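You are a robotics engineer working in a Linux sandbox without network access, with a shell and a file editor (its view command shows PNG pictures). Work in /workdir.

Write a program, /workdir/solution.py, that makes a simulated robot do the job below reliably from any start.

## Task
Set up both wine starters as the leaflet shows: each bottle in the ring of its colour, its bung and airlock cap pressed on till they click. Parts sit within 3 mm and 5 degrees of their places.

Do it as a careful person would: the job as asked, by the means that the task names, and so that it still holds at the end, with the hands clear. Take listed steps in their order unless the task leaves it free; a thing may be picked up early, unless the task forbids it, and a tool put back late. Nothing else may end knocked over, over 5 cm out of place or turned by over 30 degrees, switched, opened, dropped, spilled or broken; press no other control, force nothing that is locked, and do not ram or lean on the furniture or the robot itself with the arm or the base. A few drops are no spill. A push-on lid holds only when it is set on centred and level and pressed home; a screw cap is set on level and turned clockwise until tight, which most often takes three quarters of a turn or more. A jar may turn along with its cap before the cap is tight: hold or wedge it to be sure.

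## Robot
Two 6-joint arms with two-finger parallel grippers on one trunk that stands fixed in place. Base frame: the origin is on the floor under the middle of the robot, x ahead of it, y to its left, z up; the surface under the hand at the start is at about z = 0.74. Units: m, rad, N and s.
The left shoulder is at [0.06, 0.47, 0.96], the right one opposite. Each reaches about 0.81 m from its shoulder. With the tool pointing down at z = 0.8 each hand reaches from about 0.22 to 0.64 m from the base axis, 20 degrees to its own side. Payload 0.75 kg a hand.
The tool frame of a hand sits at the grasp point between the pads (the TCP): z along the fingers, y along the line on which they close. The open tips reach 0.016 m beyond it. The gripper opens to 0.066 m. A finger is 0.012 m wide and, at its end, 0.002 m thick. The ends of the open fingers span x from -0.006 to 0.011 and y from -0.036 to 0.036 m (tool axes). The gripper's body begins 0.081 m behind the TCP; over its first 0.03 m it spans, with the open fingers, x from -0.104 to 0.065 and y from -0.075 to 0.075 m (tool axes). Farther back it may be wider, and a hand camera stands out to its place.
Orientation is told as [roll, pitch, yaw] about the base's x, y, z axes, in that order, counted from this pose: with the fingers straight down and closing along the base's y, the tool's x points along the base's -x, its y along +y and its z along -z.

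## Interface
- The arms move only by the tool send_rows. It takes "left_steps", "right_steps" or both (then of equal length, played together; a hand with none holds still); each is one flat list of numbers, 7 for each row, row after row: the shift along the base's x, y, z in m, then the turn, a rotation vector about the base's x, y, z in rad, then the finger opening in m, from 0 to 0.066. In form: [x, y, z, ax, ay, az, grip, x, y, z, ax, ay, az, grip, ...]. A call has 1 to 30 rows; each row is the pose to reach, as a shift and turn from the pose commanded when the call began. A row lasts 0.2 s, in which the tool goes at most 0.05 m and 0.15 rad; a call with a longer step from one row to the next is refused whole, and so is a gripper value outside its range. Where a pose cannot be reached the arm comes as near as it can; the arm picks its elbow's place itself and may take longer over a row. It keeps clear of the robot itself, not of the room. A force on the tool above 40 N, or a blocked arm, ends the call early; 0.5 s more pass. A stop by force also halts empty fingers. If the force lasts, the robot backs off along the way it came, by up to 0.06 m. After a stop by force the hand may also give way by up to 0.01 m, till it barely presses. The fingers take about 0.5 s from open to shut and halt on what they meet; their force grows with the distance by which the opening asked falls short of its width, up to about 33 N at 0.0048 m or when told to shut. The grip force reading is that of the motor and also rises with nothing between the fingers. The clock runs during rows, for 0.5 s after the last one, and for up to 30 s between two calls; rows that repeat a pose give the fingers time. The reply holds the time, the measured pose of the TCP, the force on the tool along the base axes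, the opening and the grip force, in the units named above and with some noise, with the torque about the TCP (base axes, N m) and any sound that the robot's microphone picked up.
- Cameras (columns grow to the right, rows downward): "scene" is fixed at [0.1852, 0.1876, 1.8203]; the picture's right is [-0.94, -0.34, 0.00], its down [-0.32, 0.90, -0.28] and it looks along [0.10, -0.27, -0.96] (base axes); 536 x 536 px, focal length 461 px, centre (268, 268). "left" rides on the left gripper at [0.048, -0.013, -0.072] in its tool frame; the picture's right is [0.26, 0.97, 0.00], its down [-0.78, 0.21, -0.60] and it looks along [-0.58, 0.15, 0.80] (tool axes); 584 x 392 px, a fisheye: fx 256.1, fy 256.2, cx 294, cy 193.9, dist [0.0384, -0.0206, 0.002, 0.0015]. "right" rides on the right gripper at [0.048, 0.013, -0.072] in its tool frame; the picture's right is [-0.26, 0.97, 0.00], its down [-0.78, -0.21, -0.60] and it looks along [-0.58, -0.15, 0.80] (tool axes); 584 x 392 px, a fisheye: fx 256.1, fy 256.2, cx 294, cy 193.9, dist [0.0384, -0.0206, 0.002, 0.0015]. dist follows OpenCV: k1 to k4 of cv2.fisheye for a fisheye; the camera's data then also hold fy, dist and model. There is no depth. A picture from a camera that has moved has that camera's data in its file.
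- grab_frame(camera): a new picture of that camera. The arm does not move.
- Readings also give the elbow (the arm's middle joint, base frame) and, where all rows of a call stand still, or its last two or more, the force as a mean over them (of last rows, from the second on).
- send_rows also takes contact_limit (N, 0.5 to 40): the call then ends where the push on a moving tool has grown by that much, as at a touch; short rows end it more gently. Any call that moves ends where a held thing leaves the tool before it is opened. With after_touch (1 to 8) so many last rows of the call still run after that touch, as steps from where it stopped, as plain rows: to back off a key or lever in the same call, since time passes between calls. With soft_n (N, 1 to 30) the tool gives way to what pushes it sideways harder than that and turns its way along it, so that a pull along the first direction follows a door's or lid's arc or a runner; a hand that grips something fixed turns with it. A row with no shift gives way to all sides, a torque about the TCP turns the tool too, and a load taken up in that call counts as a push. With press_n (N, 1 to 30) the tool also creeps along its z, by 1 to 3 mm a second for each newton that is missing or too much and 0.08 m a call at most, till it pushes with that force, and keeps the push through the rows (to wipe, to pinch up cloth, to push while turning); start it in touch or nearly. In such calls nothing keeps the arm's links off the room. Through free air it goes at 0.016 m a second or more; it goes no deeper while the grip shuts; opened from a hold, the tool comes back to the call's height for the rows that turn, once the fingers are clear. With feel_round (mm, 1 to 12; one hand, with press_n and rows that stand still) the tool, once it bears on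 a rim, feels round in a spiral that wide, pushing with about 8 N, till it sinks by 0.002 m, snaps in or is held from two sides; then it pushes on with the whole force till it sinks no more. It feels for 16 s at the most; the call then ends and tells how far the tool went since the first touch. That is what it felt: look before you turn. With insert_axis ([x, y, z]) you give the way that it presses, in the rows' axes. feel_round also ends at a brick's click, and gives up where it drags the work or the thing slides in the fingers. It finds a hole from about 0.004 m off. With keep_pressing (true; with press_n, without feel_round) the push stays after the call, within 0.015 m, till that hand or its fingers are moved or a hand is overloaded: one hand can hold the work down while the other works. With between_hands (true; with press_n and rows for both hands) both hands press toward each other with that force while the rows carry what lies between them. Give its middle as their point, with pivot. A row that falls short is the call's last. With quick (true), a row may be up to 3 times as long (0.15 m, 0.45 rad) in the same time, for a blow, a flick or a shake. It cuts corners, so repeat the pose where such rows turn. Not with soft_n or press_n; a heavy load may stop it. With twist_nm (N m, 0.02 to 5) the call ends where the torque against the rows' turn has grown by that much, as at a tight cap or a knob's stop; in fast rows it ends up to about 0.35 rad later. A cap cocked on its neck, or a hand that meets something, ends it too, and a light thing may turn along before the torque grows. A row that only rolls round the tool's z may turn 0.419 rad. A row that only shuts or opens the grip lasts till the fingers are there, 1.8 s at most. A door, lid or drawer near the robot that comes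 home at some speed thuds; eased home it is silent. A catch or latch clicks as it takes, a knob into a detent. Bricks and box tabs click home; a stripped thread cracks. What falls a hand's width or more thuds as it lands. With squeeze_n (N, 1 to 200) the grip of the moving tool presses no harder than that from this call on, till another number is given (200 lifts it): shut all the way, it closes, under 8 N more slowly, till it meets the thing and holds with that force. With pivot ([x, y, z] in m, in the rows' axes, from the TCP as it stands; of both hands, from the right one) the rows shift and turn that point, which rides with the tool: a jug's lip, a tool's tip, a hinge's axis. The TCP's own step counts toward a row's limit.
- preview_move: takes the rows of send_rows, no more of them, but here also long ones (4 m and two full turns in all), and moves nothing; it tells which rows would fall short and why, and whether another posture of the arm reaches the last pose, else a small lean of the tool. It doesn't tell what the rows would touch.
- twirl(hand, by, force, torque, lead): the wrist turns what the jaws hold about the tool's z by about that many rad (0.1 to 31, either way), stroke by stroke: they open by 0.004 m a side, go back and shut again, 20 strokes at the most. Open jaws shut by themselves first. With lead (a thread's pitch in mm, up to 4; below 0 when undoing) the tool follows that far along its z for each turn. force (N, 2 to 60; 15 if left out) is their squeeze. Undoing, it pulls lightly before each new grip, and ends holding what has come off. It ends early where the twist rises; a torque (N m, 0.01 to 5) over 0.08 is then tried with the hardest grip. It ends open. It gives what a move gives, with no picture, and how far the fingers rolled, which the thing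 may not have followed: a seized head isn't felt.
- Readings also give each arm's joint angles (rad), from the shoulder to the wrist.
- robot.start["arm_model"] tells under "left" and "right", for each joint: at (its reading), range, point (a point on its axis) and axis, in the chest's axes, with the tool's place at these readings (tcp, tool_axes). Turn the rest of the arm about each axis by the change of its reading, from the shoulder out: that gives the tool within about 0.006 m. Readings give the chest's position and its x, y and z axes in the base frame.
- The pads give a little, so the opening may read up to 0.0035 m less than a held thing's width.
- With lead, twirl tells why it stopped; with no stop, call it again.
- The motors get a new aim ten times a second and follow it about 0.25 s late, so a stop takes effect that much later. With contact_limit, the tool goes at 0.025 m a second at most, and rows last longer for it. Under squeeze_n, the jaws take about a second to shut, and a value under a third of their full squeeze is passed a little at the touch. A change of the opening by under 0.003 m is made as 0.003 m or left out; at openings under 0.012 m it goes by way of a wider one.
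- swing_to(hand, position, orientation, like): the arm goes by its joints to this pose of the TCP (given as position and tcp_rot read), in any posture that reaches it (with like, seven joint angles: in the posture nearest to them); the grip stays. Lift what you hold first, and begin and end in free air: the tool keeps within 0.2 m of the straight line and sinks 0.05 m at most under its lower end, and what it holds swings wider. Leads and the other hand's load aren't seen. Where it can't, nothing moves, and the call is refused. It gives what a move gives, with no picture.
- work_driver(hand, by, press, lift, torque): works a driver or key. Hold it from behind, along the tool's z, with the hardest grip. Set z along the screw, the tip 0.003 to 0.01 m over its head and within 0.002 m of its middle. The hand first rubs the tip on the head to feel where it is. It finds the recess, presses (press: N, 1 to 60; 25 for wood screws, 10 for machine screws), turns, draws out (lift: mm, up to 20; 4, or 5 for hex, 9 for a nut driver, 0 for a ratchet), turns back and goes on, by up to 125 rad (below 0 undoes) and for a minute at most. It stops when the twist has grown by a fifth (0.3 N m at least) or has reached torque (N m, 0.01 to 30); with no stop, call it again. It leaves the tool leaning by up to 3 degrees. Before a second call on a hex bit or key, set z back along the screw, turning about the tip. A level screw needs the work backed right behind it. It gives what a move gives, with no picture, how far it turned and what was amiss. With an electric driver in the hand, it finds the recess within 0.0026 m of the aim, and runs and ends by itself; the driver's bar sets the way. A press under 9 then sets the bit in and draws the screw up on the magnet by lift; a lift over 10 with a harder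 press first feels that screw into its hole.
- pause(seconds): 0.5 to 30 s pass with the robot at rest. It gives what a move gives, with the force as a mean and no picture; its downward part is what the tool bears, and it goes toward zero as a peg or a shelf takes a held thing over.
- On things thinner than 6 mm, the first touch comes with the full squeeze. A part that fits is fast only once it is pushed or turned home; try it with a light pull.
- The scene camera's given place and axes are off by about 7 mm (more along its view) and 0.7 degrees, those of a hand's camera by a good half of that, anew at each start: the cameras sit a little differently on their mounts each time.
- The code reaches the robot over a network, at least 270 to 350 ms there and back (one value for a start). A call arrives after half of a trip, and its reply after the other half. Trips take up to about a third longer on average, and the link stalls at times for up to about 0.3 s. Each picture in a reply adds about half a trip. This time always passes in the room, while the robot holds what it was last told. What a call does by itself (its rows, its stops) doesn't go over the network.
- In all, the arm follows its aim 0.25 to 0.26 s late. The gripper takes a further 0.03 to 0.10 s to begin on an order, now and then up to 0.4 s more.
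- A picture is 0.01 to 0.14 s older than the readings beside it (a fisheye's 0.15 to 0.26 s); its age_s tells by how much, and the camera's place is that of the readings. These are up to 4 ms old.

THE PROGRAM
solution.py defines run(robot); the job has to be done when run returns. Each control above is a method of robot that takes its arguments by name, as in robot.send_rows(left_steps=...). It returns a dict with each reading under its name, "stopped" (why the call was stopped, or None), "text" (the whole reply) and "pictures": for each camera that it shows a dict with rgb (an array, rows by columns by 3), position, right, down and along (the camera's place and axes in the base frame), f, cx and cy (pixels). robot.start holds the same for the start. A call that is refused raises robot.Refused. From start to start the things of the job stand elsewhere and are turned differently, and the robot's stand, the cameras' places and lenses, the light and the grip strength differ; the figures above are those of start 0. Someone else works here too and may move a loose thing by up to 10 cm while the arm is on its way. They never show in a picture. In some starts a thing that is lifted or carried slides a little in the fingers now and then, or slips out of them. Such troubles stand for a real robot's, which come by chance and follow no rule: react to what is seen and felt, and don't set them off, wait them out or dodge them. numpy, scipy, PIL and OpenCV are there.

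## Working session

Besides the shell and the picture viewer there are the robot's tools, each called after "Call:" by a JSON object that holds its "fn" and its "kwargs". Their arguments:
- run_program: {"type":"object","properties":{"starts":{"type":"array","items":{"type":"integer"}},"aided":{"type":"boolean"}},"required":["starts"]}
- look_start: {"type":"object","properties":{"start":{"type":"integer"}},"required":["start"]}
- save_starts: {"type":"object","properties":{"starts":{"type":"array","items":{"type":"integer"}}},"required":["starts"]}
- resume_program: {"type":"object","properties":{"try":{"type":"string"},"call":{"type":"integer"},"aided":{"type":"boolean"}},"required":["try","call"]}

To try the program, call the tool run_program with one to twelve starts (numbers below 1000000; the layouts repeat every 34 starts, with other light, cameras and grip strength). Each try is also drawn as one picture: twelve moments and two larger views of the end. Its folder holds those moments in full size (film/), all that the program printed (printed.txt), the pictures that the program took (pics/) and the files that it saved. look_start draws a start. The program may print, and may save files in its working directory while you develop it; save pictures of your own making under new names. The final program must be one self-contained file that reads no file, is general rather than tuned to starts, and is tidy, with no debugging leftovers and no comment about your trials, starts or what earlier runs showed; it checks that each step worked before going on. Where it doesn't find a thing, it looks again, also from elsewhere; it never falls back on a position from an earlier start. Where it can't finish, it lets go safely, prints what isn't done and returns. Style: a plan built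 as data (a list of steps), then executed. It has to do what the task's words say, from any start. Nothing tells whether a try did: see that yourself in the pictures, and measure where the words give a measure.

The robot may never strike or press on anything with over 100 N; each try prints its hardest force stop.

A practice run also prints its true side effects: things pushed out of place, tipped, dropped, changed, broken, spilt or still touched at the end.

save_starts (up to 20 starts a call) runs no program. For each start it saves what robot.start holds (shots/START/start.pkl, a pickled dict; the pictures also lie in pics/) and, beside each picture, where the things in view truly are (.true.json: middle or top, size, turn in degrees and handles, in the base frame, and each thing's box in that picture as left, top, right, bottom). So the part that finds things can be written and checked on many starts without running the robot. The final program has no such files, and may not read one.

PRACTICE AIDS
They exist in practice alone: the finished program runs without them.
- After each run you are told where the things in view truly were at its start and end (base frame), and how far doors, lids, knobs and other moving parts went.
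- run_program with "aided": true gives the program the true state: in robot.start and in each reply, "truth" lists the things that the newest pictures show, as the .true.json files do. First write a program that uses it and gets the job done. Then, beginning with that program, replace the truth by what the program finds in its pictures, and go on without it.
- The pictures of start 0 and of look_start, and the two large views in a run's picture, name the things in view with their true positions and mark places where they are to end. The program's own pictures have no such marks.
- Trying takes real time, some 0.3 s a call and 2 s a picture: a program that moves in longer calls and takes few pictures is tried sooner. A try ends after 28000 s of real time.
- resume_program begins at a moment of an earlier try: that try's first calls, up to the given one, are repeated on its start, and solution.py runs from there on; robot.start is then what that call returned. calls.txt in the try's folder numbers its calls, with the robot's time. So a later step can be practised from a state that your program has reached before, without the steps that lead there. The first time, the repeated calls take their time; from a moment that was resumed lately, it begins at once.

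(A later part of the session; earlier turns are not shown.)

```bash
cd /workdir; ls; wc -l src/*; cat build.sh; cat src/00_head.py src/10_shapes.py src/20_arm.py
```

```text
build.sh
dev
pics
runs
sab.sh
shots
solution.py
src
src_bak1
src_bak2
src_bak3
start0
tr.sh
v
  119 src/00_head.py
  177 src/10_shapes.py
  248 src/20_arm.py
  179 src/30_sight.py
  283 src/40_survey.py
  192 src/45_world.py
  231 src/50_space.py
  481 src/60_skills.py
   51 src/70_plan.py
 1961 total
#!/bin/sh
cd /workdir
if [ "$1" = final ]; then cat src/*.py > solution.py; else cat src/*.py dev/rec.py > solution.py; fi
python3 -c "import ast;ast.parse(open('/workdir/solution.py').read())" && wc -l solution.py
"""Set up two wine starters: bottle, bung, airlock, bell and cap in each ring of the board.

The hand cameras survey the table and calibrate the arms. Each part is then found by fitting its
outline, gripped, aligned over its seat while the other hand watches, put in and checked.
Lengths are in metres and angles in radians; poses are in the base frame unless said otherwise.
"""
import itertools
from collections import Counter
from dataclasses import dataclass, field, replace

import cv2
import numpy as np
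from scipy import ndimage
from scipy.optimize import least_squares
from scipy.spatial.distance import cdist
from scipy.spatial.transform import Rotation

MM = 0.001
DEG = np.pi / 180
UP = np.array([0.0, 0.0, 1.0])
TABLE, BOARD_TOP = 0.74, 0.754


class Trouble(Exception):
    """A step went wrong in a way that calls for a new look and another try."""


class Overload(Trouble):
    """The robot ended a move because of the force that it read."""


class PoorView(Trouble):
    """The watching camera does not show things well enough from where it is."""


# ---------------------------------------------------------------- geometry

def norm(v):
    return np.linalg.norm(v, axis=-1)


def unit(v):
    v = np.asarray(v, float)
    return v / (norm(v)[..., None] + 1e-12)


def turn(rotvec):
    return Rotation.from_rotvec(rotvec).as_matrix()


def rotvec(matrix):
    return Rotation.from_matrix(matrix).as_rotvec()


def about_z(angle):
    c, s = np.cos(angle), np.sin(angle)
    return np.array([[c, -s, 0], [s, c, 0], [0, 0, 1]])


def about_y(angle):
    c, s = np.cos(angle), np.sin(angle)
    return np.array([[c, 0, s], [0, 1, 0], [-s, 0, c]])


def angle_between(a, b):
    return np.arctan2(norm(np.cross(a, b)), np.dot(a, b))


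def turn_onto(a, b):
    """The smallest rotation that takes direction a to direction b."""
    side = np.cross(a, b)
    if norm(side) < 1e-9:
        side = np.cross(a, [0.6, 0.8, 0.1])
    return turn(unit(side) * angle_between(a, b))


def bearing(v):
    return np.arctan2(v[1], v[0])


def level(v):
    """The horizontal part of a vector."""
    return v * np.array([1.0, 1.0, 0.0])


def grid(*axes):
    """All combinations of the values, one per row."""
    return np.stack(np.meshgrid(*axes, indexing="ij"), -1).reshape(-1, len(axes))


@dataclass(frozen=True, eq=False)
class Pose:
    """A position and a rotation; the @ operator chains poses or carries points."""
    p: np.ndarray
    R: np.ndarray = field(default_factory=lambda: np.eye(3))

    def __matmul__(self, other):
        if isinstance(other, Pose):
            return Pose(self.p + self.R @ other.p, self.R @ other.R)
        return np.asarray(other) @ self.R.T + self.p

    @property
    def axis(self):
        return self.R[:, 2]

    def inverse(self):
        return Pose(-self.R.T @ self.p, self.R.T)

    def shifted(self, shift):
        return Pose(self.p + shift, self.R)

    def turned(self, rotation, pivot):
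        return Pose(pivot + rotation @ (self.p - pivot), rotation @ self.R)

    def nudged(self, change):
        """Shifted by the first three numbers and turned by the last three, in its own axes."""
        return self @ Pose(np.asarray(change[:3]), turn(change[3:]))


# ---------------------------------------------------------------- shapes

@dataclass(frozen=True)
class Drum:
    """A cylinder round a thing's axis, in millimetres. Its form says which edges show: the
    outline of a solid, the near side of a sleeve, both circles of a face, and none of glass."""
    bottom: float
    top: float
    radius: float
    colour: str = ""
    form: str = "solid"
    bore: float = 0.0


def bottle_shape(wine, band):
    return (Drum(5, 95, 30.1, wine), Drum(130, 147, 19.1, band, "sleeve"),
            Drum(156.5, 156.5, 19.9, "white", "face", 14.7), Drum(0, 105, 34, form="glass"),
            Drum(105, 120, 28, form="glass"), Drum(120, 156, 20.5, form="glass"))


SHAPES = {
    "purple ring": (Drum(0, 18, 43.4, "purple", bore=36),),
    "yellow ring": (Drum(0, 18, 43.4, "yellow", bore=36),),
    "plum bottle": bottle_shape("plum", "purple"),
    "apple bottle": bottle_shape("apple", "yellow"),
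    "bung": (Drum(0, 2, 12.2, "red"), Drum(2, 16, 13.6, "red"), Drum(16, 29, 18.8, "red"),
             Drum(29, 29, 5, "dark", "face")),
    "airlock": (Drum(0, 23, 3.8, "pale"), Drum(23, 78, 17.2, "pale", bore=14.9),
                Drum(46.8, 48.3, 17.3, "dark", "sleeve"), Drum(27, 61, 5, "dark", "sleeve"),
                Drum(77, 77, 18.1, "white", "face", 14.9)),
    "bell": (Drum(0.8, 29.1, 11, "pale"),),
    "cap": (Drum(0, 12, 21.5, "red"),),
}


@dataclass(eq=False)
class Thing:
    """A round thing; its pose is that of the middle of its foot, with z along its axis."""
    name: str
    pose: Pose

    @property
    def drums(self):
        return SHAPES[self.name]

    @property
    def height(self):
        return max(drum.top for drum in self.drums) * MM

    @property
    def radius(self):
        return max(drum.radius for drum in self.drums) * MM

    @property
    def middle(self):
        return self.pose @ [0, 0, self.height / 2]

    @property
    def lies(self):
        return abs(self.pose.axis[2]) < 0.85

    def end_for_end(self):
        return self.pose @ Pose(self.height * UP, about_y(np.pi))

    @property
    def surface(self):
        """Points on its surface, in its own frame."""
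        return MM * np.array([(drum.radius * np.cos(angle), drum.radius * np.sin(angle), height)
                              for drum in self.drums if drum.form in ("solid", "glass")
                              for height in np.linspace(drum.bottom, drum.top, int((drum.top - drum.bottom) / 30) + 2)
                              for angle in np.arange(0, 360, 40) * DEG])

    def distance(self, points):
        """How far points are from its surface."""
        local = self.pose.inverse() @ points / MM
        radius, height = norm(local[..., :2]), local[..., 2]
        gaps = [(radius - drum.radius, np.maximum(drum.bottom - height, height - drum.top))
                for drum in self.drums]
        return MM * np.min([np.where((a > 0) & (b > 0), np.hypot(a, b), np.maximum(a, b))
                            for a, b in gaps], axis=0)

    def pierced(self, points, eye, behind=False):
        """Whether it stands between points and the eye or, if that is asked too, behind them."""
        start = self.pose.inverse() @ points / MM
        way = self.pose.inverse() @ eye / MM - start + 1e-9
        closest = -(start * way)[:, :2].sum(1) / (way * way)[:, :2].sum(1)
        hit = np.zeros(len(points), bool)
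        for drum in self.drums:
            if drum.form != "face" and not (drum.form == "glass" and behind):
                ends = (np.array([[drum.bottom], [drum.top]]) - start[:, 2]) / way[:, 2]
                first, last = np.maximum(ends.min(0), -9 if behind else 0), np.minimum(ends.max(0), 1)
                at = np.array([np.clip(closest, first, last), first, last])
                radii = norm(start[:, :2] + at[..., None] * way[:, :2])
                hit |= (first < last) & (radii[0] < drum.radius) & (radii[1:].max(0) > drum.bore)
        return hit

    def lines(self, view):
        """Its edges in a view as (colour, points, directions along them, directions outward)."""
        eye = self.pose.inverse() @ view.pose.p / MM
        spacing = max(norm(view.pose.p - self.middle) / MM * 3 / view.focal[0], 1.0)
        for drum in self.drums:
            for points, along, outward in drum_edges(drum, eye, spacing):
                points, keep = self.pose @ (points * MM), slice(None)
                along, outward = along @ self.pose.R.T, outward @ self.pose.R.T
                if drum.form == "solid":
                    keep = ~self.pierced(points + 0.04 * MM * outward, view.pose.p, behind=True)
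                yield drum.colour, points[keep], along[keep], outward[keep]


def drum_edges(drum, eye, spacing):
    """The circles and flanks of a drum that may show from the eye, in the drum's own frame."""
    if drum.form == "glass" or (drum.form == "face" and eye[2] < drum.top + 0.15 * norm(eye[:2])):
        return
    ends = [(drum.top, 1)] + [(drum.bottom, -1)] * (drum.form != "face")
    for (height, end), (radius, side) in itertools.product(ends, [(drum.radius, 1), (drum.bore, -1)]):
        if radius:
            angles = np.linspace(0, 2 * np.pi, int(max(2 * np.pi * radius / spacing, 12)), False)
            out = np.column_stack([np.cos(angles), np.sin(angles), 0 * angles])
            if drum.form == "sleeve":
                out = out[out @ eye > radius + 0.15 * norm(eye[:2])]
            outward = side * out * (drum.form != "sleeve") + end * UP * (drum.form != "face")
            yield radius * out + height * UP, np.cross(UP, out), outward
    heights = np.arange(drum.bottom + spacing / 2, drum.top - spacing / 4, spacing)
    if len(heights) > 1 and norm(eye[:2]) > 1.05 * drum.radius:
        for side in (-1, 1):
            out = about_z(bearing(eye) + side * np.arccos(drum.radius / norm(eye[:2])))[:, 0]
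            ones = np.ones((len(heights), 1))
            yield drum.radius * out + heights[:, None] * UP, ones * UP, ones * out


@dataclass(eq=False)
class Block:
    """A convex obstacle, given by the planes of its faces (outward normal, distance)."""
    pose: Pose
    faces: np.ndarray

    def distance(self, points):
        return ((self.pose.inverse() @ points) @ self.faces[:, :3].T - self.faces[:, 3]).max(-1)

    def pierced(self, points, eye):
        start = (self.pose.inverse() @ points) @ self.faces[:, :3].T - self.faces[:, 3]
        rate = (self.pose.inverse() @ eye) @ self.faces[:, :3].T - self.faces[:, 3] - start + 1e-12
        crossing = -start / rate
        return np.where(rate < 0, crossing, 0).max(1).clip(0) < np.where(rate > 0, crossing, 1).min(1).clip(None, 1)


def box_faces(length, width, height):
    return np.column_stack([np.vstack([np.eye(3), -np.eye(3)]),
                            [length / 2, width / 2, height, length / 2, width / 2, 0]])


def finger_blocks(tool, gap):
    """The two fingers of a hand as wedges, a little larger than they are."""
    return [Block(tool, np.array([[0, 0, 1, 17.5 * MM], [0, 0, -1, 0.11], [0, -side, 0, -gap / 2 + 0.7 * MM],
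                                  [0, side, 0.45, gap / 2 + 11 * MM], [1, 0, 0.27, 13.5 * MM],
                                  [-1, 0, 0.38, 9 * MM]]))
            for side in (-1, 1)]


@dataclass(eq=False)
class Fingers:
    """The edges of a hand's fingers that its own camera sees against the background."""
    pose: Pose
    # From, to and outward in the tool frame, with y counted from the pad; millimetres.
    EDGES = (((9.0, 3.5, 13.2), (14.14, 14.17, -12), (2, 1, 1), 12),
             ((5.55, 0.03, 16), (0.4, 0.01, 16), (0, -1, 1), 6),
             ((-2.19, 0.24, 13.54), (-15.96, 4.03, -25), (-2, -1, 0), 14))

    def lines(self, view):
        for (start, end, outward, count), side in itertools.product(self.EDGES, (-1, 1)):
            mirror = np.array([1, side, 1])
            points = (np.linspace(start, end, count) * MM + [0, view.gap / 2, 0]) * mirror
            along, outward = (np.tile(self.pose.R @ (v * mirror), (count, 1))
                              for v in (unit(np.subtract(end, start)), unit(outward)))
            yield "dark", self.pose @ points, along, outward


# ---------------------------------------------------------------- arms

FINGERS_DOWN = np.diag([-1.0, 1.0, -1.0])
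UPPER_ARM, ELBOW_BEND, FOREARM, HAND = np.hypot(0.3, 0.06), np.arctan2(0.06, 0.3), 0.3, 0.1997
JOINT_SIGNS = {"left": np.array([-1, 1, 1, -1, 1, -1]), "right": np.ones(6)}
# The joints are kept clear of their ends and of the stretched elbow and wrist.
JOINTS_LOW = np.array([-2.6, -1.6, 0.56, -2.8, 0.3, -2.85])
JOINTS_HIGH = np.array([2.6, 1.15, 2.85, 2.8, 2.12, 2.85])
FRICTION = np.array([4.3, 3.7, 5.2, 2.0, 1.6, 2.0]) * 1e-3  # the lag of a joint behind its aim
LOAD_FRICTION = np.array([0, 1.5, 0.5, 0, 0, 0]) * 1e-3  # further lag per N m
SOFTNESS = np.array([4.3, 4.3, 3.6, 13.0, 13.0, 40.0]) * 1e-3  # rad per N m
LINK_WEIGHTS = (5.0, 4.5, 2.0, 0.7)  # N at the elbow, the wrist, the pads and the hand's back
# What the readings miss: the offsets of the six joints, then the flex of three links in rad per N m.
ERRORS_USUAL = np.array([0, 0, 0, 0, 0, 0, 1.2e-3, 2e-3, 3e-3])
ERRORS_SPREAD = np.array([1.7 * DEG] * 6 + [1e-3, 1.5e-3, 3e-3])
OPEN = 0.066
PAD = np.array([3, 0, 10]) * MM  # the point between the pads where parts are held


def tool_axes(yaw, pitch):
    """Fingers down, swung forward by the pitch and then turned by the yaw."""
    return about_z(yaw) @ about_y(-pitch) @ FINGERS_DOWN


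class Arm:
    """One arm with its hand camera. Joint angles are as the motors read them, poses are true."""

    def __init__(self, robot, side):
        self.robot, self.side = robot, side
        start = robot.start
        self.shoulder = np.round(start["chest position"], 3) + start["arm_model"][side]["point"][1]
        self.errors = ERRORS_USUAL
        self.bias = np.zeros(6)
        self.opening, self.payload = OPEN, 0.0
        self.held = None  # the part in the hand, with its pose in the tool frame
        self.balance = np.ones(3, np.float32)  # the gains that take out the camera's colour cast
        self.read(start)
        self.aim = self.q + self.droop(self.q)
        self.mount = self.chain(self.q)[0].inverse() @ camera_pose(start["pictures"][side])

    def chain(self, q):
        """The tool pose, the joint axes and a point on each axis, for exact joint angles."""
        waist = about_z(q[0])
        elbow = self.shoulder + UPPER_ARM * waist @ about_y(q[1] + ELBOW_BEND)[:, 2]
        forearm = waist @ about_y(q[1] + q[2])
        wrist = elbow + FOREARM * forearm[:, 2]
        rolled = forearm @ about_z(q[3])
        hand = rolled @ about_y(q[4]) @ about_z(q[5])
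        axes = np.array([UP, waist[:, 1], waist[:, 1], forearm[:, 2], rolled[:, 1], hand[:, 2]])
        points = np.array([self.shoulder, self.shoulder, elbow, wrist, wrist, wrist])
        return Pose(wrist + HAND * hand[:, 2], hand), axes, points

    def jacobian(self, q, point=None):
        tool, axes, points = self.chain(q)
        return np.hstack([np.cross(axes, (tool.p if point is None else point) - points), axes]).T

    def gravity(self, q, payload=0.0):
        """The torque of the arm's and a payload's weight on each joint."""
        tool, axes, points = self.chain(q)
        places = np.array([points[2], points[3], tool @ PAD, tool @ [-0.1, 0, -0.1]])
        weights = np.tile(np.add(LINK_WEIGHTS, [0, 0, payload, 0]), (6, 1))
        weights[2:, 0] = 0
        arms = weights @ places - weights.sum(1)[:, None] * points
        return arms[:, 0] * axes[:, 1] - arms[:, 1] * axes[:, 0]

    def droop(self, q):
        """What has to be added to a joint's aim for it to stand at q."""
        return self.bias - SOFTNESS * self.gravity(q, self.payload)

    def lag(self, q):
        return FRICTION + LOAD_FRICTION * np.abs(self.gravity(q, self.payload))

    def deviation(self, q, errors=None):
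        """By how much the true joint angles differ from their readings."""
        errors = self.errors if errors is None else errors
        return errors[:6] + self.gravity(q) * [0, errors[6], errors[7], errors[8], errors[8], 0]

    def pose(self, q=None, errors=None):
        q = self.q if q is None else q
        return self.chain(q + self.deviation(q, errors))[0]

    def solve(self, pose, margin=0.0):
        """The joint readings for a tool pose, or None where the arm cannot take it well."""
        wrist = pose.p - HAND * pose.axis - self.shoulder
        cosine = (wrist @ wrist - UPPER_ARM ** 2 - FOREARM ** 2) / (2 * UPPER_ARM * FOREARM)
        if abs(cosine) > 1:
            return None
        bend, waist = np.arccos(cosine), bearing(wrist)
        lean = np.arctan2(np.hypot(wrist[0], wrist[1]), wrist[2]) - ELBOW_BEND
        lean -= np.arctan2(FOREARM * np.sin(bend), UPPER_ARM + FOREARM * cosine)
        rest = (about_z(waist) @ about_y(lean + bend + ELBOW_BEND)).T @ pose.R
        q = np.array([waist, lean, bend + ELBOW_BEND, bearing(rest[:, 2]),
                      np.arccos(np.clip(rest[2, 2], -1, 1)), np.arctan2(rest[2, 1], -rest[2, 0])])
        q -= self.deviation(q)
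        return q if np.all((q > JOINTS_LOW + margin) & (q < JOINTS_HIGH - margin)) else None

    def heading(self, point):
        return bearing(point - self.shoulder)

    def read(self, reply):
        """Take in a reply. The coarse joint readings are refined by the finer pose reading."""
        q = np.delete(reply[self.side + "_joint angles"], 2) * JOINT_SIGNS[self.side]
        tool = self.chain(q)[0]
        axes = Rotation.from_euler("xyz", reply[self.side + "_tcp_rot"]).as_matrix() @ FINGERS_DOWN
        miss = np.r_[reply[self.side + "_position"] - tool.p, rotvec(axes @ tool.R.T)]
        self.q = q + self.joint_step(q, miss, [0.1 * MM] * 3 + [1.5e-3] * 3, 0.55e-3)
        self.gap = reply[self.side + "_finger_gap"]
        self.force = np.array(reply[self.side + "_force"])

    def joint_step(self, q, miss, miss_spread, joint_spread, point=None):
        """The joint motion that best makes up for a miss in position and rotation."""
        jacobian = self.jacobian(q, point)
        weighted = jacobian.T / np.square(miss_spread)
        stiffness = np.eye(6) / np.square(joint_spread)
        return np.linalg.solve(weighted @ jacobian + stiffness, weighted @ miss)

    def rows(self, aims):
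        start = self.chain(self.aim)[0]
        poses = [self.chain(aim)[0] for aim in aims]
        return [float(value) for pose in poses
                for value in (*(pose.p - start.p), *rotvec(pose.R @ start.R.T), self.opening)]

    def send(self, aims, **options):
        """Play joint aims, one per row."""
        for first in range(0, len(aims), 30):
            batch = aims[first:first + 30]
            reply = self.robot.send_rows(**{self.side + "_steps": self.rows(batch)}, **options)
            self.robot.take_in(reply)
            self.aim = batch[-1]
            if reply["stopped"] or any("out of reach" in key for key in reply):
                self.aim = self.q
                self.swing(self.q)
                kind = Overload if "force" in str(reply["stopped"]) else Trouble
                raise kind(f"the {self.side} arm was {reply['stopped'] or 'out of reach'}")

    def follow(self, path, speed=1.0):
        """Run through closely spaced joint positions. Friction alone can set off the force stop
        of a stretched arm, so after one such stop the rest is tried more slowly."""
        try:
            self.sweep(path, speed)
        except Overload:
            self.sweep(path[norm(np.array(path) - self.q).argmin():], speed / 2)

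    def sweep(self, path, speed):
        """Play a path smoothly, with the aims ahead of friction and droop."""
        path = np.array([self.q, *path])
        poses = [self.chain(q)[0] for q in path]
        lengths = [max(norm(b.p - a.p) / 0.03, norm(rotvec(b.R @ a.R.T)) / 0.09, step / 0.12, 1e-6)
                   for a, b, step in zip(poses, poses[1:], np.abs(np.diff(path, axis=0)).max(1))]
        marks = np.r_[0, np.cumsum(lengths)] / speed
        count = int(marks[-1] + 3)
        pace = np.minimum(np.minimum(np.arange(count), np.arange(count)[::-1]) + 0.6, 2.6)
        stops = np.cumsum(pace) / pace.sum() * marks[-1]
        aims, way, last = [], np.zeros(6), self.q
        for q in np.array([np.interp(stops, marks, joint) for joint in path.T]).T:
            moving = np.abs(q - last) > 1e-3
            way, last = np.where(moving, np.sign(q - last), way), np.where(moving, q, last)
            aims.append(q + self.droop(q) + way * self.lag(q))
        self.send(aims + aims[-1:])
        self.bias = self.bias + 0.3 * np.clip(path[-1] - self.q, -0.015, 0.015) * np.abs(way)

    def line(self, start, goal):
        """Joint positions along a straight move of the tool, or None if it cannot be made."""
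        twist = rotvec(goal.R @ start.R.T)
        count = int(max(norm(goal.p - start.p) / 0.015, norm(twist) / 0.08) + 1)
        path = [self.solve(Pose(start.p + share * (goal.p - start.p), turn(share * twist) @ start.R))
                for share in np.arange(1, count + 1) / count]
        if any(q is None for q in path) or (count > 1 and np.abs(np.diff(path, axis=0)).max() > 0.6):
            return None
        return path

    def glide(self, goal, speed=0.4):
        path = self.line(self.pose(), goal)
        if path is None:
            raise Trouble(f"the {self.side} arm cannot make a move")
        self.follow(path, speed)

    def miss(self, goal, point):
        """The shift of a point of the tool, and the turn, that are left to reach a pose."""
        pose = self.pose()
        return np.r_[goal @ point - pose @ point, rotvec(goal.R @ pose.R.T)]

    def step(self, goal, point):
        """Make one small move toward a pose and learn from how it came out."""
        spread = [0.15 * MM, 0.15 * MM, 0.4 * MM] + [5e-3] * 3
        change = self.joint_step(self.q, self.miss(goal, point), spread, 4e-3, self.pose() @ point)
        before, wanted = self.q, self.q + change
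        lead = np.sign(change) * (np.abs(change) > 0.6e-3) * self.lag(wanted)
        self.ramp(wanted + self.droop(wanted) + lead)
        stuck = (self.q - before) * change < 0.3 * change ** 2
        self.bias = self.bias + 0.35 * (wanted - self.q) + 0.15 * stuck * lead

    def settle(self, goal, point, tolerance, tries=8):
        """Edge a point of the tool to its goal; in height, thrice the tolerance will do."""
        for _ in range(tries):
            miss = self.miss(goal, point)
            if norm(miss[:3] * [1, 1, 1 / 3]) < tolerance and norm(miss[3:]) < 1.6 * DEG:
                break
            self.step(goal, point)

    def ramp(self, aim):
        count = int(np.abs(aim - self.aim).max() / 0.03) + 1
        self.send([*np.linspace(self.aim, aim, count + 1)[1:], aim])

    def bear(self, payload):
        """Stay in place with another load; a negative one is a push downward."""
        self.payload = payload
        self.ramp(self.q + self.droop(self.q))

    def grip(self, opening, squeeze=200):
        self.opening = opening
        self.send([self.aim] * 3, squeeze_n=squeeze)

    def swing(self, q):
        """Go by the joints to an absolute position, which also renews the commanded pose."""
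        aim = q + self.droop(q)
        pose = self.chain(aim)[0]
        self.robot.take_in(self.robot.swing_to(
            hand=self.side, position=pose.p.tolist(),
            orientation=Rotation.from_matrix(pose.R @ FINGERS_DOWN).as_euler("xyz").tolist(),
            like=np.insert(aim * JOINT_SIGNS[self.side], 2, 0).tolist()))
        self.aim = aim


class Robot:
    """The robot's controls together with its two arms, which are kept up to date."""

    def __init__(self, controls):
        self.controls, self.clicks = controls, 0
        self.arms = [Arm(self, side) for side in ("left", "right")]

    def __getattr__(self, name):
        return getattr(self.controls, name)

    def take_in(self, reply):
        self.clicks += any(sound in str(reply.get("heard")) for sound in ("click", "snap"))
        for arm in self.arms:
            arm.read(reply)

    def other(self, arm):
        return self.arms[arm is self.arms[0]]

    def look(self, *arms):
        """Let the arms come to rest, then take a picture with each."""
        self.take_in(self.pause(seconds=0.5))
        return [View(self.grab_frame(camera=arm.side)["pictures"][arm.side], arm) for arm in arms]
```

```bash
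cd /workdir; cat src/45_world.py src/50_space.py
```

```text
# ---------------------------------------------------------------- what stands where

@dataclass(frozen=True)
class Fitting:
    """How a part is held and seated. Heights are of its foot over the foot of the thing below."""
    count: int
    grip: float  # the height on the part at which the pads take it
    width: float  # its width there
    rim: float  # where it meets the rim of its seat
    home: float  # where it ends
    play: float  # how near to the middle it is brought before it is put in
    force: float  # the hardest push that it gets
    squeeze: float = 8  # the grip in which it is carried
    pitch: float = 35  # the best angle between the fingers and its axis, in degrees
    clicks: bool = False
    drop: float = 0.0  # how far above home it is let go
    weight: float = 0.0
    slack: float = 3.5 * MM  # how far from home it may appear to be


BOTTLE = Fitting(1, 138 * MM, 39 * MM, 18 * MM, 0.0, 1.0 * MM, 6, squeeze=200, pitch=18, weight=4.8, slack=5 * MM)
FITTINGS = {
    "plum bottle": BOTTLE,
    "apple bottle": BOTTLE,
    "bung": Fitting(2, 26 * MM, 36 * MM, 158 * MM, 142 * MM, 0.8 * MM, 34, clicks=True),
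    "airlock": Fitting(2, 56 * MM, 34 * MM, 29 * MM, 5 * MM, 0.7 * MM, 6, pitch=30),
    "bell": Fitting(2, 27 * MM, 22 * MM, 78 * MM, 35 * MM, 0.6 * MM, 0, drop=27 * MM),
    "cap": Fitting(2, 10 * MM, 43 * MM, 78 * MM, 69 * MM, 0.6 * MM, 34, clicks=True),
}
BORES = {"bell": 8.4, "cap": 17.8}  # the radius of the open end, in millimetres
PLATFORM = Block(Pose(np.array([-0.13, 0, 0])), box_faces(0.6, 1.3, 0.85))


def home_pose(name, seat):
    return seat.pose @ Pose(FITTINGS[name].home * UP)


def top_of(stack):
    """The thing in a stack that takes the next part."""
    return next(thing for thing in reversed(stack) if thing.name != "bell")


def next_for(stack):
    """The name of the part that a stack needs next, or None."""
    bottle = next(name for name, colour in BANDS.items() if stack[0].name.startswith(colour))
    return (bottle, "bung", "airlock", "bell", "cap", None)[len(stack) - 1]


def at_home(part, seat):
    proper = Thing(part.name, home_pose(part.name, seat))
    near = norm(part.middle - proper.middle) < FITTINGS[part.name].slack
    return near and angle_between(part.pose.axis, proper.pose.axis) < 4 * DEG


def entered(part, stack):
    """Whether a part is the one that a stack needs and has its foot in the seat."""
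    foot = top_of(stack).pose.inverse() @ part.pose.p
    return part.name == next_for(stack) and norm(level(foot)) < 5 * MM and foot[2] < FITTINGS[part.name].rim - 2 * MM


def colours_round(thing, view, radii, heights, angles):
    """The colours at points of a thing, given in millimetres, by radius, height and angle."""
    radius, height, angle = grid(radii, heights, angles).T
    points = thing.pose @ (MM * np.column_stack([radius * np.cos(angle), radius * np.sin(angle), height]))
    return view.colours(view.project(points)[None]).reshape(len(radii), len(heights), len(angles), 3)


def bell_shows(airlock, view):
    """Whether a view from above has the white top of a bell round the tube, not the reddish floor."""
    bell = Thing("bell", home_pose("bell", airlock))

    def redness(*radii):
        red, green, blue = colours_round(bell, view, radii, [bell.height / MM], np.arange(36) * 10 * DEG).T
        return np.median((red - green) / (red + green + blue))

    return redness(6, 7, 8, 9) - redness(1, 2) / 2 < 0.01


def wrong_way_round(part, view):
    """Whether a bell or a cap, whose outline is alike at both ends, is end for end to its pose.
    Seen from an end, the open one has a dark inside; seen from the side, the closed one has a groove."""
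    if part.name not in BORES:
        return False
    eye, bore, height = unit(part.pose.inverse() @ view.pose.p - part.height / 2 * UP), BORES[part.name], part.height / MM
    if abs(eye[2]) > 0.4:
        radii, angles = (bore - 1.4, bore + 1.4), np.arange(36) * 10 * DEG
        inside, rim = colours_round(part, view, radii, [height * (eye[2] > 0)], angles).sum(-1)
        return (np.median(inside / rim) < 0.85) == (eye[2] > 0)

    def groove(heights):
        light = colours_round(part, view, [part.radius / MM], heights, bearing(eye) + np.arange(-40, 41, 5) * DEG)[0].mean((1, 2))
        return np.max(np.minimum(light[:-8], light[8:]) / light[4:-4]) - 1

    from_end = np.arange(0.5, 6, 0.3)
    return groove(from_end) > groove(height - from_end) + 0.02


def on_seat(thing, spread, tilt):
    """The freedom of a thing in a ring or on another part."""
    return freedom([spread] * 3, [tilt, tilt, 0], thing.middle)


class World:
    """The loose parts, the obstacles, and each ring with the parts that are seated on it."""

    def __init__(self):
        self.stacks = {colour: [] for colour in BANDS.values()}
        self.loose, self.board, self.furniture, self.bare = [], None, [], None

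    @property
    def things(self):
        return [thing for stack in self.stacks.values() for thing in stack] + self.loose

    def obstacles(self, *excepted):
        everything = (*self.things, PLATFORM, self.board, *self.furniture)
        return [each for each in everything if each is not None and each not in excepted]

    def missing(self, name):
        return FITTINGS[name].count - sum(thing.name == name for thing in self.things)

    def take_stock(self, views):
        """Find everything anew. What was seated stays so while it is seen in its place."""
        table, fresh = TableMap(views), World()
        fresh.furniture, fresh.bare = find_furniture(table), over_disc(table.layer("table", 0), 0.04)
        rings = [ring for colour in self.stacks for ring in fresh.find(colour + " ring", 1, table, views, 0.55)]
        if len(rings) < 2 or abs(norm(rings[0].pose.p - rings[1].pose.p) - 0.14) > 0.012:
            raise Trouble("the board is not to be seen")
        first, second = (ring.pose.p for ring in rings)
        board = Pose(np.r_[(first + second)[:2] / 2, TABLE], about_z(bearing(second - first)))
        fresh.board = Block(board, box_faces(0.27, 0.12, BOARD_TOP - TABLE))
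        for ring, (colour, stack) in zip(rings, self.stacks.items()):
            fresh.stacks[colour] = standing(ring, len(stack), views)
        for name in FITTINGS:
            fresh.loose += fresh.find(name, fresh.missing(name), table, views)
        for stack in fresh.stacks.values():
            fresh.look_on_top(stack, views)
        return fresh

    def find(self, name, count, table, views, least=1):
        """Up to so many things of a name, those that show best."""
        found = []
        for poses in candidates(name, table) if count else ():
            place = level(Thing(name, poses[0]).middle) + TABLE * UP
            on_board = self.board is None or self.board.distance(place + 7 * MM * UP) < 0
            rise = on_board * (BOARD_TOP - TABLE) * UP
            place, poses = place + rise, [pose.shifted(rise) for pose in poses]
            near = nearest_views(place, views, self.furniture)
            certain = [thing for shown, thing in found if shown > CERTAIN]
            free = all(other.distance(place + [3 * MM * UP, 30 * MM * UP]).min() > 6 * MM
                       for other in (*self.things, *self.furniture, *certain))
            if len(certain) < count and free and len(near) > 1:
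                shown, thing = identify(name, poses, lambda thing: on_table(thing, 5 * MM), near, self.things)
                rivals = [pair for pair in found if norm(pair[1].middle - thing.middle) < 2 * thing.radius]
                if shown > max([least, *(other for other, _ in rivals)]):
                    found = [pair for pair in found if pair not in rivals] + [(shown, thing)]
        return [thing for _, thing in sorted(found, key=lambda pair: -pair[0])[:count]]

    def look_on_top(self, stack, views):
        """Look for a missing part on the stack that needs it, where it may have come to rest."""
        name, seat = next_for(stack), top_of(stack)
        if name and self.missing(name):
            fitting = FITTINGS[name]
            poses = [seat.pose @ Pose(height * UP) for height in (fitting.home + fitting.drop, fitting.rim)]
            near = nearest_views(poses[0].p, views, count=7)
            shown, part = identify(name, poses, lambda part: on_seat(part, 3 * MM, 4 * DEG), near, self.things)
            if shown > 1:
                self.loose.append(part)

    def free_places(self):
        """Places on the bare table with room round them."""
        places = grid(MAP_X[::10], MAP_Y[::10], [TABLE])
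        free = (self.bare[::10, ::10].ravel() > 0.6) & (np.abs(places[:, 0] - 0.42) < 0.19)
        for other in self.obstacles():
            free &= other.distance(places + 0.01 * UP) > 0.055
        return places[free]


def standing(ring, length, views):
    """The stack of a length on a ring, less those parts at its top that the views do not show."""
    stack = [ring]
    while len(stack) < length:
        stack.append(Thing(next_for(stack), home_pose(next_for(stack), top_of(stack))))
    column, top = stack[1:], top_of(stack)
    if column:
        near, motions = nearest_views(top.middle, views, count=7), on_seat(column[0], 2 * MM, 0.4 * DEG)
        move(column, search(column, motions, near, stack))
        fit([(column, motions)], near, stack)
        if showing(top, near, stack) < 0.6:
            return standing(ring, stack.index(top), views)
    return stack


# ---------------------------------------------------------------- keeping clear

# The hand's body and camera as spheres (x, y, z, radius) in the tool frame, in millimetres.
HAND_BODY = np.array([(x, y, -96, 18) for x in (-20, 20) for y in (-60, -36, -12, 12, 36, 60)]
                     + [(x, y, -96, 18) for x in (-45, -67, -88) for y in (-7, 7)]
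                     + [(50, y, -88, 21) for y in (-12, 12)] + [(0, 0, z, 46) for z in (-135, -168, -200)]) * MM
FINGER = np.array([(x, y, 16 - back, 0.5 + back / 25) for back in (0, 7, 15, 25, 37, 51, 67, 83)
                   for x in (7.3 + 0.25 * back, 3 - 0.05 * back, -1.3 - 0.36 * back)
                   for y in (0.5 + back / 25, 2 + 0.4 * back)]) * MM
ROOM = 25 * MM  # the clearance kept on the way


def spheres(arm, q, gap, held=None):
    """Centres and radii that cover the fingers, the hand, the arm and a held part."""
    tool, _, (shoulder, _, elbow, wrist, _, _) = arm.chain(q + arm.deviation(q))
    local = [(FINGER + [0, gap / 2, 0, 0]) * [1, side, 1, 1] for side in (-1, 1)] + [HAND_BODY]
    if held:
        local.append(np.pad(held.pose @ held.surface, [(0, 0), (0, 1)]))
    local = np.vstack(local)
    links = np.vstack([np.linspace(wrist, elbow, 7), np.linspace(elbow, shoulder, 6)[1:3]])
    return np.vstack([tool @ local[:, :3], links]), np.r_[local[:, 3], np.full(len(links), 0.048)]


def clearances(arm, path, gap, obstacles, held=None):
    """The least distance to the table and to obstacles at each of some joint positions."""
    centres, radii = map(np.array, zip(*(spheres(arm, q, gap, held) for q in path)))
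    least = centres[..., 2] - TABLE - radii
    fingers = least[:, :2 * len(FINGER)]
    fingers += np.minimum(3 * fingers, 12 * MM)  # they may come close to the table
    for obstacle in obstacles:
        least = np.minimum(least, obstacle.distance(centres) - radii)
    return least.min(1)


class Limb:
    """An arm, at one or more joint positions, as an obstacle for the other."""

    def __init__(self, arm, *path):
        self.centres, self.radii = map(np.concatenate, zip(*(spheres(arm, q, OPEN, arm.held) for q in path or [arm.q])))

    def distance(self, points):
        gaps = cdist(points.reshape(-1, 3), self.centres) - self.radii
        return gaps.min(1).reshape(points.shape[:-1]) - 10 * MM


def raised(arm, q, height):
    """A straight way up to a height, drawn toward the shoulder or away from it as reach demands."""
    start = arm.pose(q)
    if start.p[2] > height - 0.01:
        return []
    inward = unit(level(arm.shoulder - start.p))
    paths = [arm.line(start, start.shifted((height - start.p[2]) * UP + pull * inward))
             for pull in (0, 0.03, -0.03, 0.06, -0.06, 0.1, 0.15)]
    return min(filter(None, paths), key=lambda path: max(strain(path[-1]), strain(q) + 0.3), default=None)


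def sweeps(arm, start, goal):
    """Ways between two joint positions: round the shoulder with the tool steady, then by the joints."""
    count = int(np.abs(goal - start).max() / 0.035) + 3
    ends = [arm.pose(q) for q in (start, goal)]
    turns = [arm.heading(pose.p) for pose in ends]
    first, last = (pose.turned(about_z(-angle), arm.shoulder) for pose, angle in zip(ends, turns))
    spin = bearing(last.R[:, 1]) - bearing(first.R[:, 1])
    spin = (spin + np.pi) % (2 * np.pi) - np.pi
    lean = rotvec(about_z(-spin) @ last.R @ first.R.T)
    path = [arm.solve(Pose(first.p + share * (last.p - first.p), about_z(share * spin) @ turn(share * lean) @ first.R)
                      .turned(about_z(turns[0] + share * (turns[1] - turns[0])), arm.shoulder))
            for share in np.linspace(0, 1, count)]
    if all(q is not None for q in path) and np.abs(np.diff(path, axis=0)).max() < 0.35:
        yield path[1:]
    yield list(np.linspace(start, goal, count)[1:])


def route(arm, goal, obstacles):
    """The lowest way to joint positions that keeps clear, as legs: up, across and down."""
    best, best_lack = None, np.inf
    for height in np.r_[0, np.arange(0.84, 1.25, 0.04)]:
        up, down = raised(arm, arm.q, height), raised(arm, goal, height)
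        if up is None or down is None or (height and not up and not down):
            continue
        for across in sweeps(arm, [arm.q, *up][-1], [goal, *down][-1]):
            legs = [leg for leg in (up, across, [goal, *down][-2::-1] if down else []) if len(leg)]
            path = [arm.q, *itertools.chain(*legs)]
            poses = [arm.pose(q) for q in path]
            if arm.held and arm.held.name in BANDS:
                leans = [angle_between((pose @ arm.held.pose).axis, UP) for pose in poses]
                if max(leans) > leans[0] + 13 * DEG:
                    continue
            clear = clearances(arm, path, arm.gap, obstacles, arm.held)
            gone = np.r_[0, np.cumsum(norm(np.diff([pose.p for pose in poses], axis=0)))]
            wanted = np.minimum(ROOM, np.minimum(clear[0] + 0.1 * gone, clear[-1] + 0.1 * (gone[-1] - gone)))
            lack = (wanted - clear).max()
            if lack < 2 * MM:
                return legs
            if lack < best_lack and np.all(clear > np.minimum(wanted - 4 * MM, 10 * MM)):
                best, best_lack = legs, lack
    if best is None:
        raise Trouble(f"there is no free way for the {arm.side} arm")
    return best


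# ---------------------------------------------------------------- choosing holds and outlooks

BACK_OFF, LIFT = 75 * MM, 45 * MM
# Angles between the fingers and a part's axis, in degrees; beyond 65 a part cannot be seated.
PITCHES = (35, 44, 27, 18, 55, 8, 65, 78, 90, 102, 115, 130, 145, -5, -25, -40, -55, -65, -78, -90, -102, -115, -130, -145)
USUAL_SPARE, LEAST_SPARE = 22 * MM, 11 * MM  # by how much the open hand is wider than a part


@dataclass
class Hold:
    cost: float
    arm: Arm
    tool: Pose
    opening: float


def backed(tool, way=BACK_OFF):
    return tool @ Pose(-way * UP)


def opening_for(name, spare=USUAL_SPARE):
    return min(FITTINGS[name].width + spare, OPEN)


def strain(q):
    """A cost for joint positions that are near their ends, stretch the elbow or twist the wrist."""
    margin = np.minimum(q - JOINTS_LOW, JOINTS_HIGH - q)
    return 16 * np.sum(np.maximum([0.25, 0.25, 0.5, 0.25, 0.25, 0.25] - margin, 0) ** 2) + 0.15 * abs(q[3]) + 0.1 * abs(q[5])


def grasp_for(name, pitch):
    """The pose of the tool in the frame of a part that it holds with its fingers at a pitch."""
    axes, grip = tool_axes(0, pitch * DEG), FITTINGS[name].grip
    if abs(pitch) > 90:
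        grip = min(grip, Thing(name, None).height - 10 * MM)
    return Pose(grip * UP - axes @ PAD, axes)


def best_hold(arm, name, pose, grasp, obstacles, random, margin=0.06, spares=(USUAL_SPARE,)):
    """The best way round its axis for an arm to have a part at a pose in a grasp, or None."""
    if norm(pose.p - arm.shoulder) > 0.92:
        return None
    options = []
    for spin in np.arange(0, 360, 10) * DEG:
        tool = pose @ Pose(np.zeros(3), about_z(spin)) @ grasp
        if tool.R[2, 2] < -0.35 and abs(tool.R[2, 1]) < 0.5:
            ends = (tool, tool.shifted(LIFT * UP), backed(tool), backed(tool, BACK_OFF / 2))
            path = list(itertools.takewhile(lambda q: q is not None, (arm.solve(end, margin) for end in ends)))
            if len(path) == len(ends):
                cost = max(map(strain, path)) + 4 * abs(tool.R[2, 1]) + random()
                options += [(cost + 2 * rank, tool, path, opening_for(name, spare)) for rank, spare in enumerate(spares)]
    best = None
    for cost, tool, path, opening in sorted(options, key=lambda option: option[0]):
        if best and cost > best.cost:
            break
        clear = clearances(arm, path, opening, obstacles).min()
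        cost += 5 * max(1 - clear / ROOM, 0) ** 2 + max(5 - clear / MM, 0)
        if clear > 1 * MM and (not best or cost < best.cost):
            best = Hold(cost, arm, tool, opening)
    return best


def best_move(arms, part, target, obstacles, seated, random):
    """The cheapest pair of holds that takes a part to a target pose in one grip, or None.
    With no target, a lying part is only to be taken up, and will swing upright in the grip."""
    best, least = None, np.inf
    swing, model = 0 if target else 90, Thing(part.name, Pose(np.zeros(3)))
    costs = sorted((min(abs(pitch - swing * np.sign(pitch) - FITTINGS[part.name].pitch) / 22, 3), pitch) for pitch in PITCHES)
    for (cost, pitch), arm in itertools.product(costs, arms):
        grasp = grasp_for(part.name, pitch)
        cramped = (model.distance(grasp @ HAND_BODY[:, :3]) - HAND_BODY[:, 3]).min() < 18 * MM
        if cost < least - 0.7 and not cramped and not (seated and abs(pitch) > 65):
            pick = best_hold(arm, part.name, part.pose, grasp, obstacles[0], random, spares=(USUAL_SPARE, LEAST_SPARE))
            place = best_hold(arm, part.name, target, grasp, obstacles[1], random) if pick and target else pick
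            if place and cost + pick.cost + place.cost < least:
                best, least = (pick, place), cost + pick.cost + place.cost
    return best and Move(least, part, target, seated, *best)


@dataclass
class Move:
    cost: float
    part: Thing
    target: Pose
    seats: bool
    pick: Hold
    place: Hold


def looks_across(arm, point, direction, backdrops, tried):
    """Ways (cost, line of sight, tool axes) to see a point from the side, across a direction.
    Lines of sight that end on a backdrop, or that are like ones tried before, cost more."""
    around = point + 35 * MM * np.vstack([np.eye(3), -np.eye(3)])
    for azimuth, dip in grid(np.arange(0, 360, 15), (24, 36, 50)) * DEG:
        sight, crossing = about_z(azimuth) @ about_y(dip)[:, 0], abs(np.sin(azimuth - bearing(direction)))
        if crossing > 0.55 and sight @ level(point - arm.shoulder) > -0.1:
            cost = 3 * (1 - crossing) + dip / (40 * DEG)
            cost += 1.5 * sum(other.pierced(around, point + sight).mean() for other in backdrops)
            cost += 2 * sum(angle_between(sight, other) < 22 * DEG for other in tried)
            for aside, tip in ((0, 16), (-25, 12), (25, 12)):
                yield cost + abs(aside) / 60, sight, tool_axes(azimuth + aside * DEG, (90 - tip) * DEG - dip)


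def looks_down(arm, point):
    """Ways to see a point from steeply above; a rolled hand brings its camera farther out."""
    heading = arm.heading(point)
    for dip, pitch, roll in itertools.product((86, 79, 72, 65), range(0, 61, 15), range(-150, 151, 30)):
        sight = about_z(heading) @ about_y(dip * DEG)[:, 0]
        axes = tool_axes(heading, pitch * DEG) @ about_z(roll * DEG)
        right, down, along = sight @ axes @ arm.mount.R
        if abs(right) < along and -0.62 * along < down < 0:
            yield (86 - dip) / 10 + abs(roll) / 150, sight, axes


def outlook(arm, point, looks, obstacles, hiding, random):
    """The best joint positions for one of some ways to see a point, or None."""
    options = [(cost + 8 * distance + random(), point - distance * sight, axes)
               for (cost, sight, axes), distance in itertools.product(looks, (0.15, 0.18, 0.22, 0.27, 0.35))]
    best, least = None, np.inf
    for cost, eye, axes in sorted(options, key=lambda option: option[0]):
        tool = Pose(eye - axes @ arm.mount.p, axes)
        q = arm.solve(tool) if cost < least else None
        if q is not None and cost + strain(q) < least:
            around = point + 22 * MM * np.vstack([np.eye(3), -np.eye(3)])
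            seen = not any(other.pierced(around, eye).any() for other in (*hiding, *finger_blocks(tool, OPEN)))
            if seen and clearances(arm, [q], OPEN, obstacles)[0] > ROOM:
                best, least = q, cost + strain(q)
    return best
```

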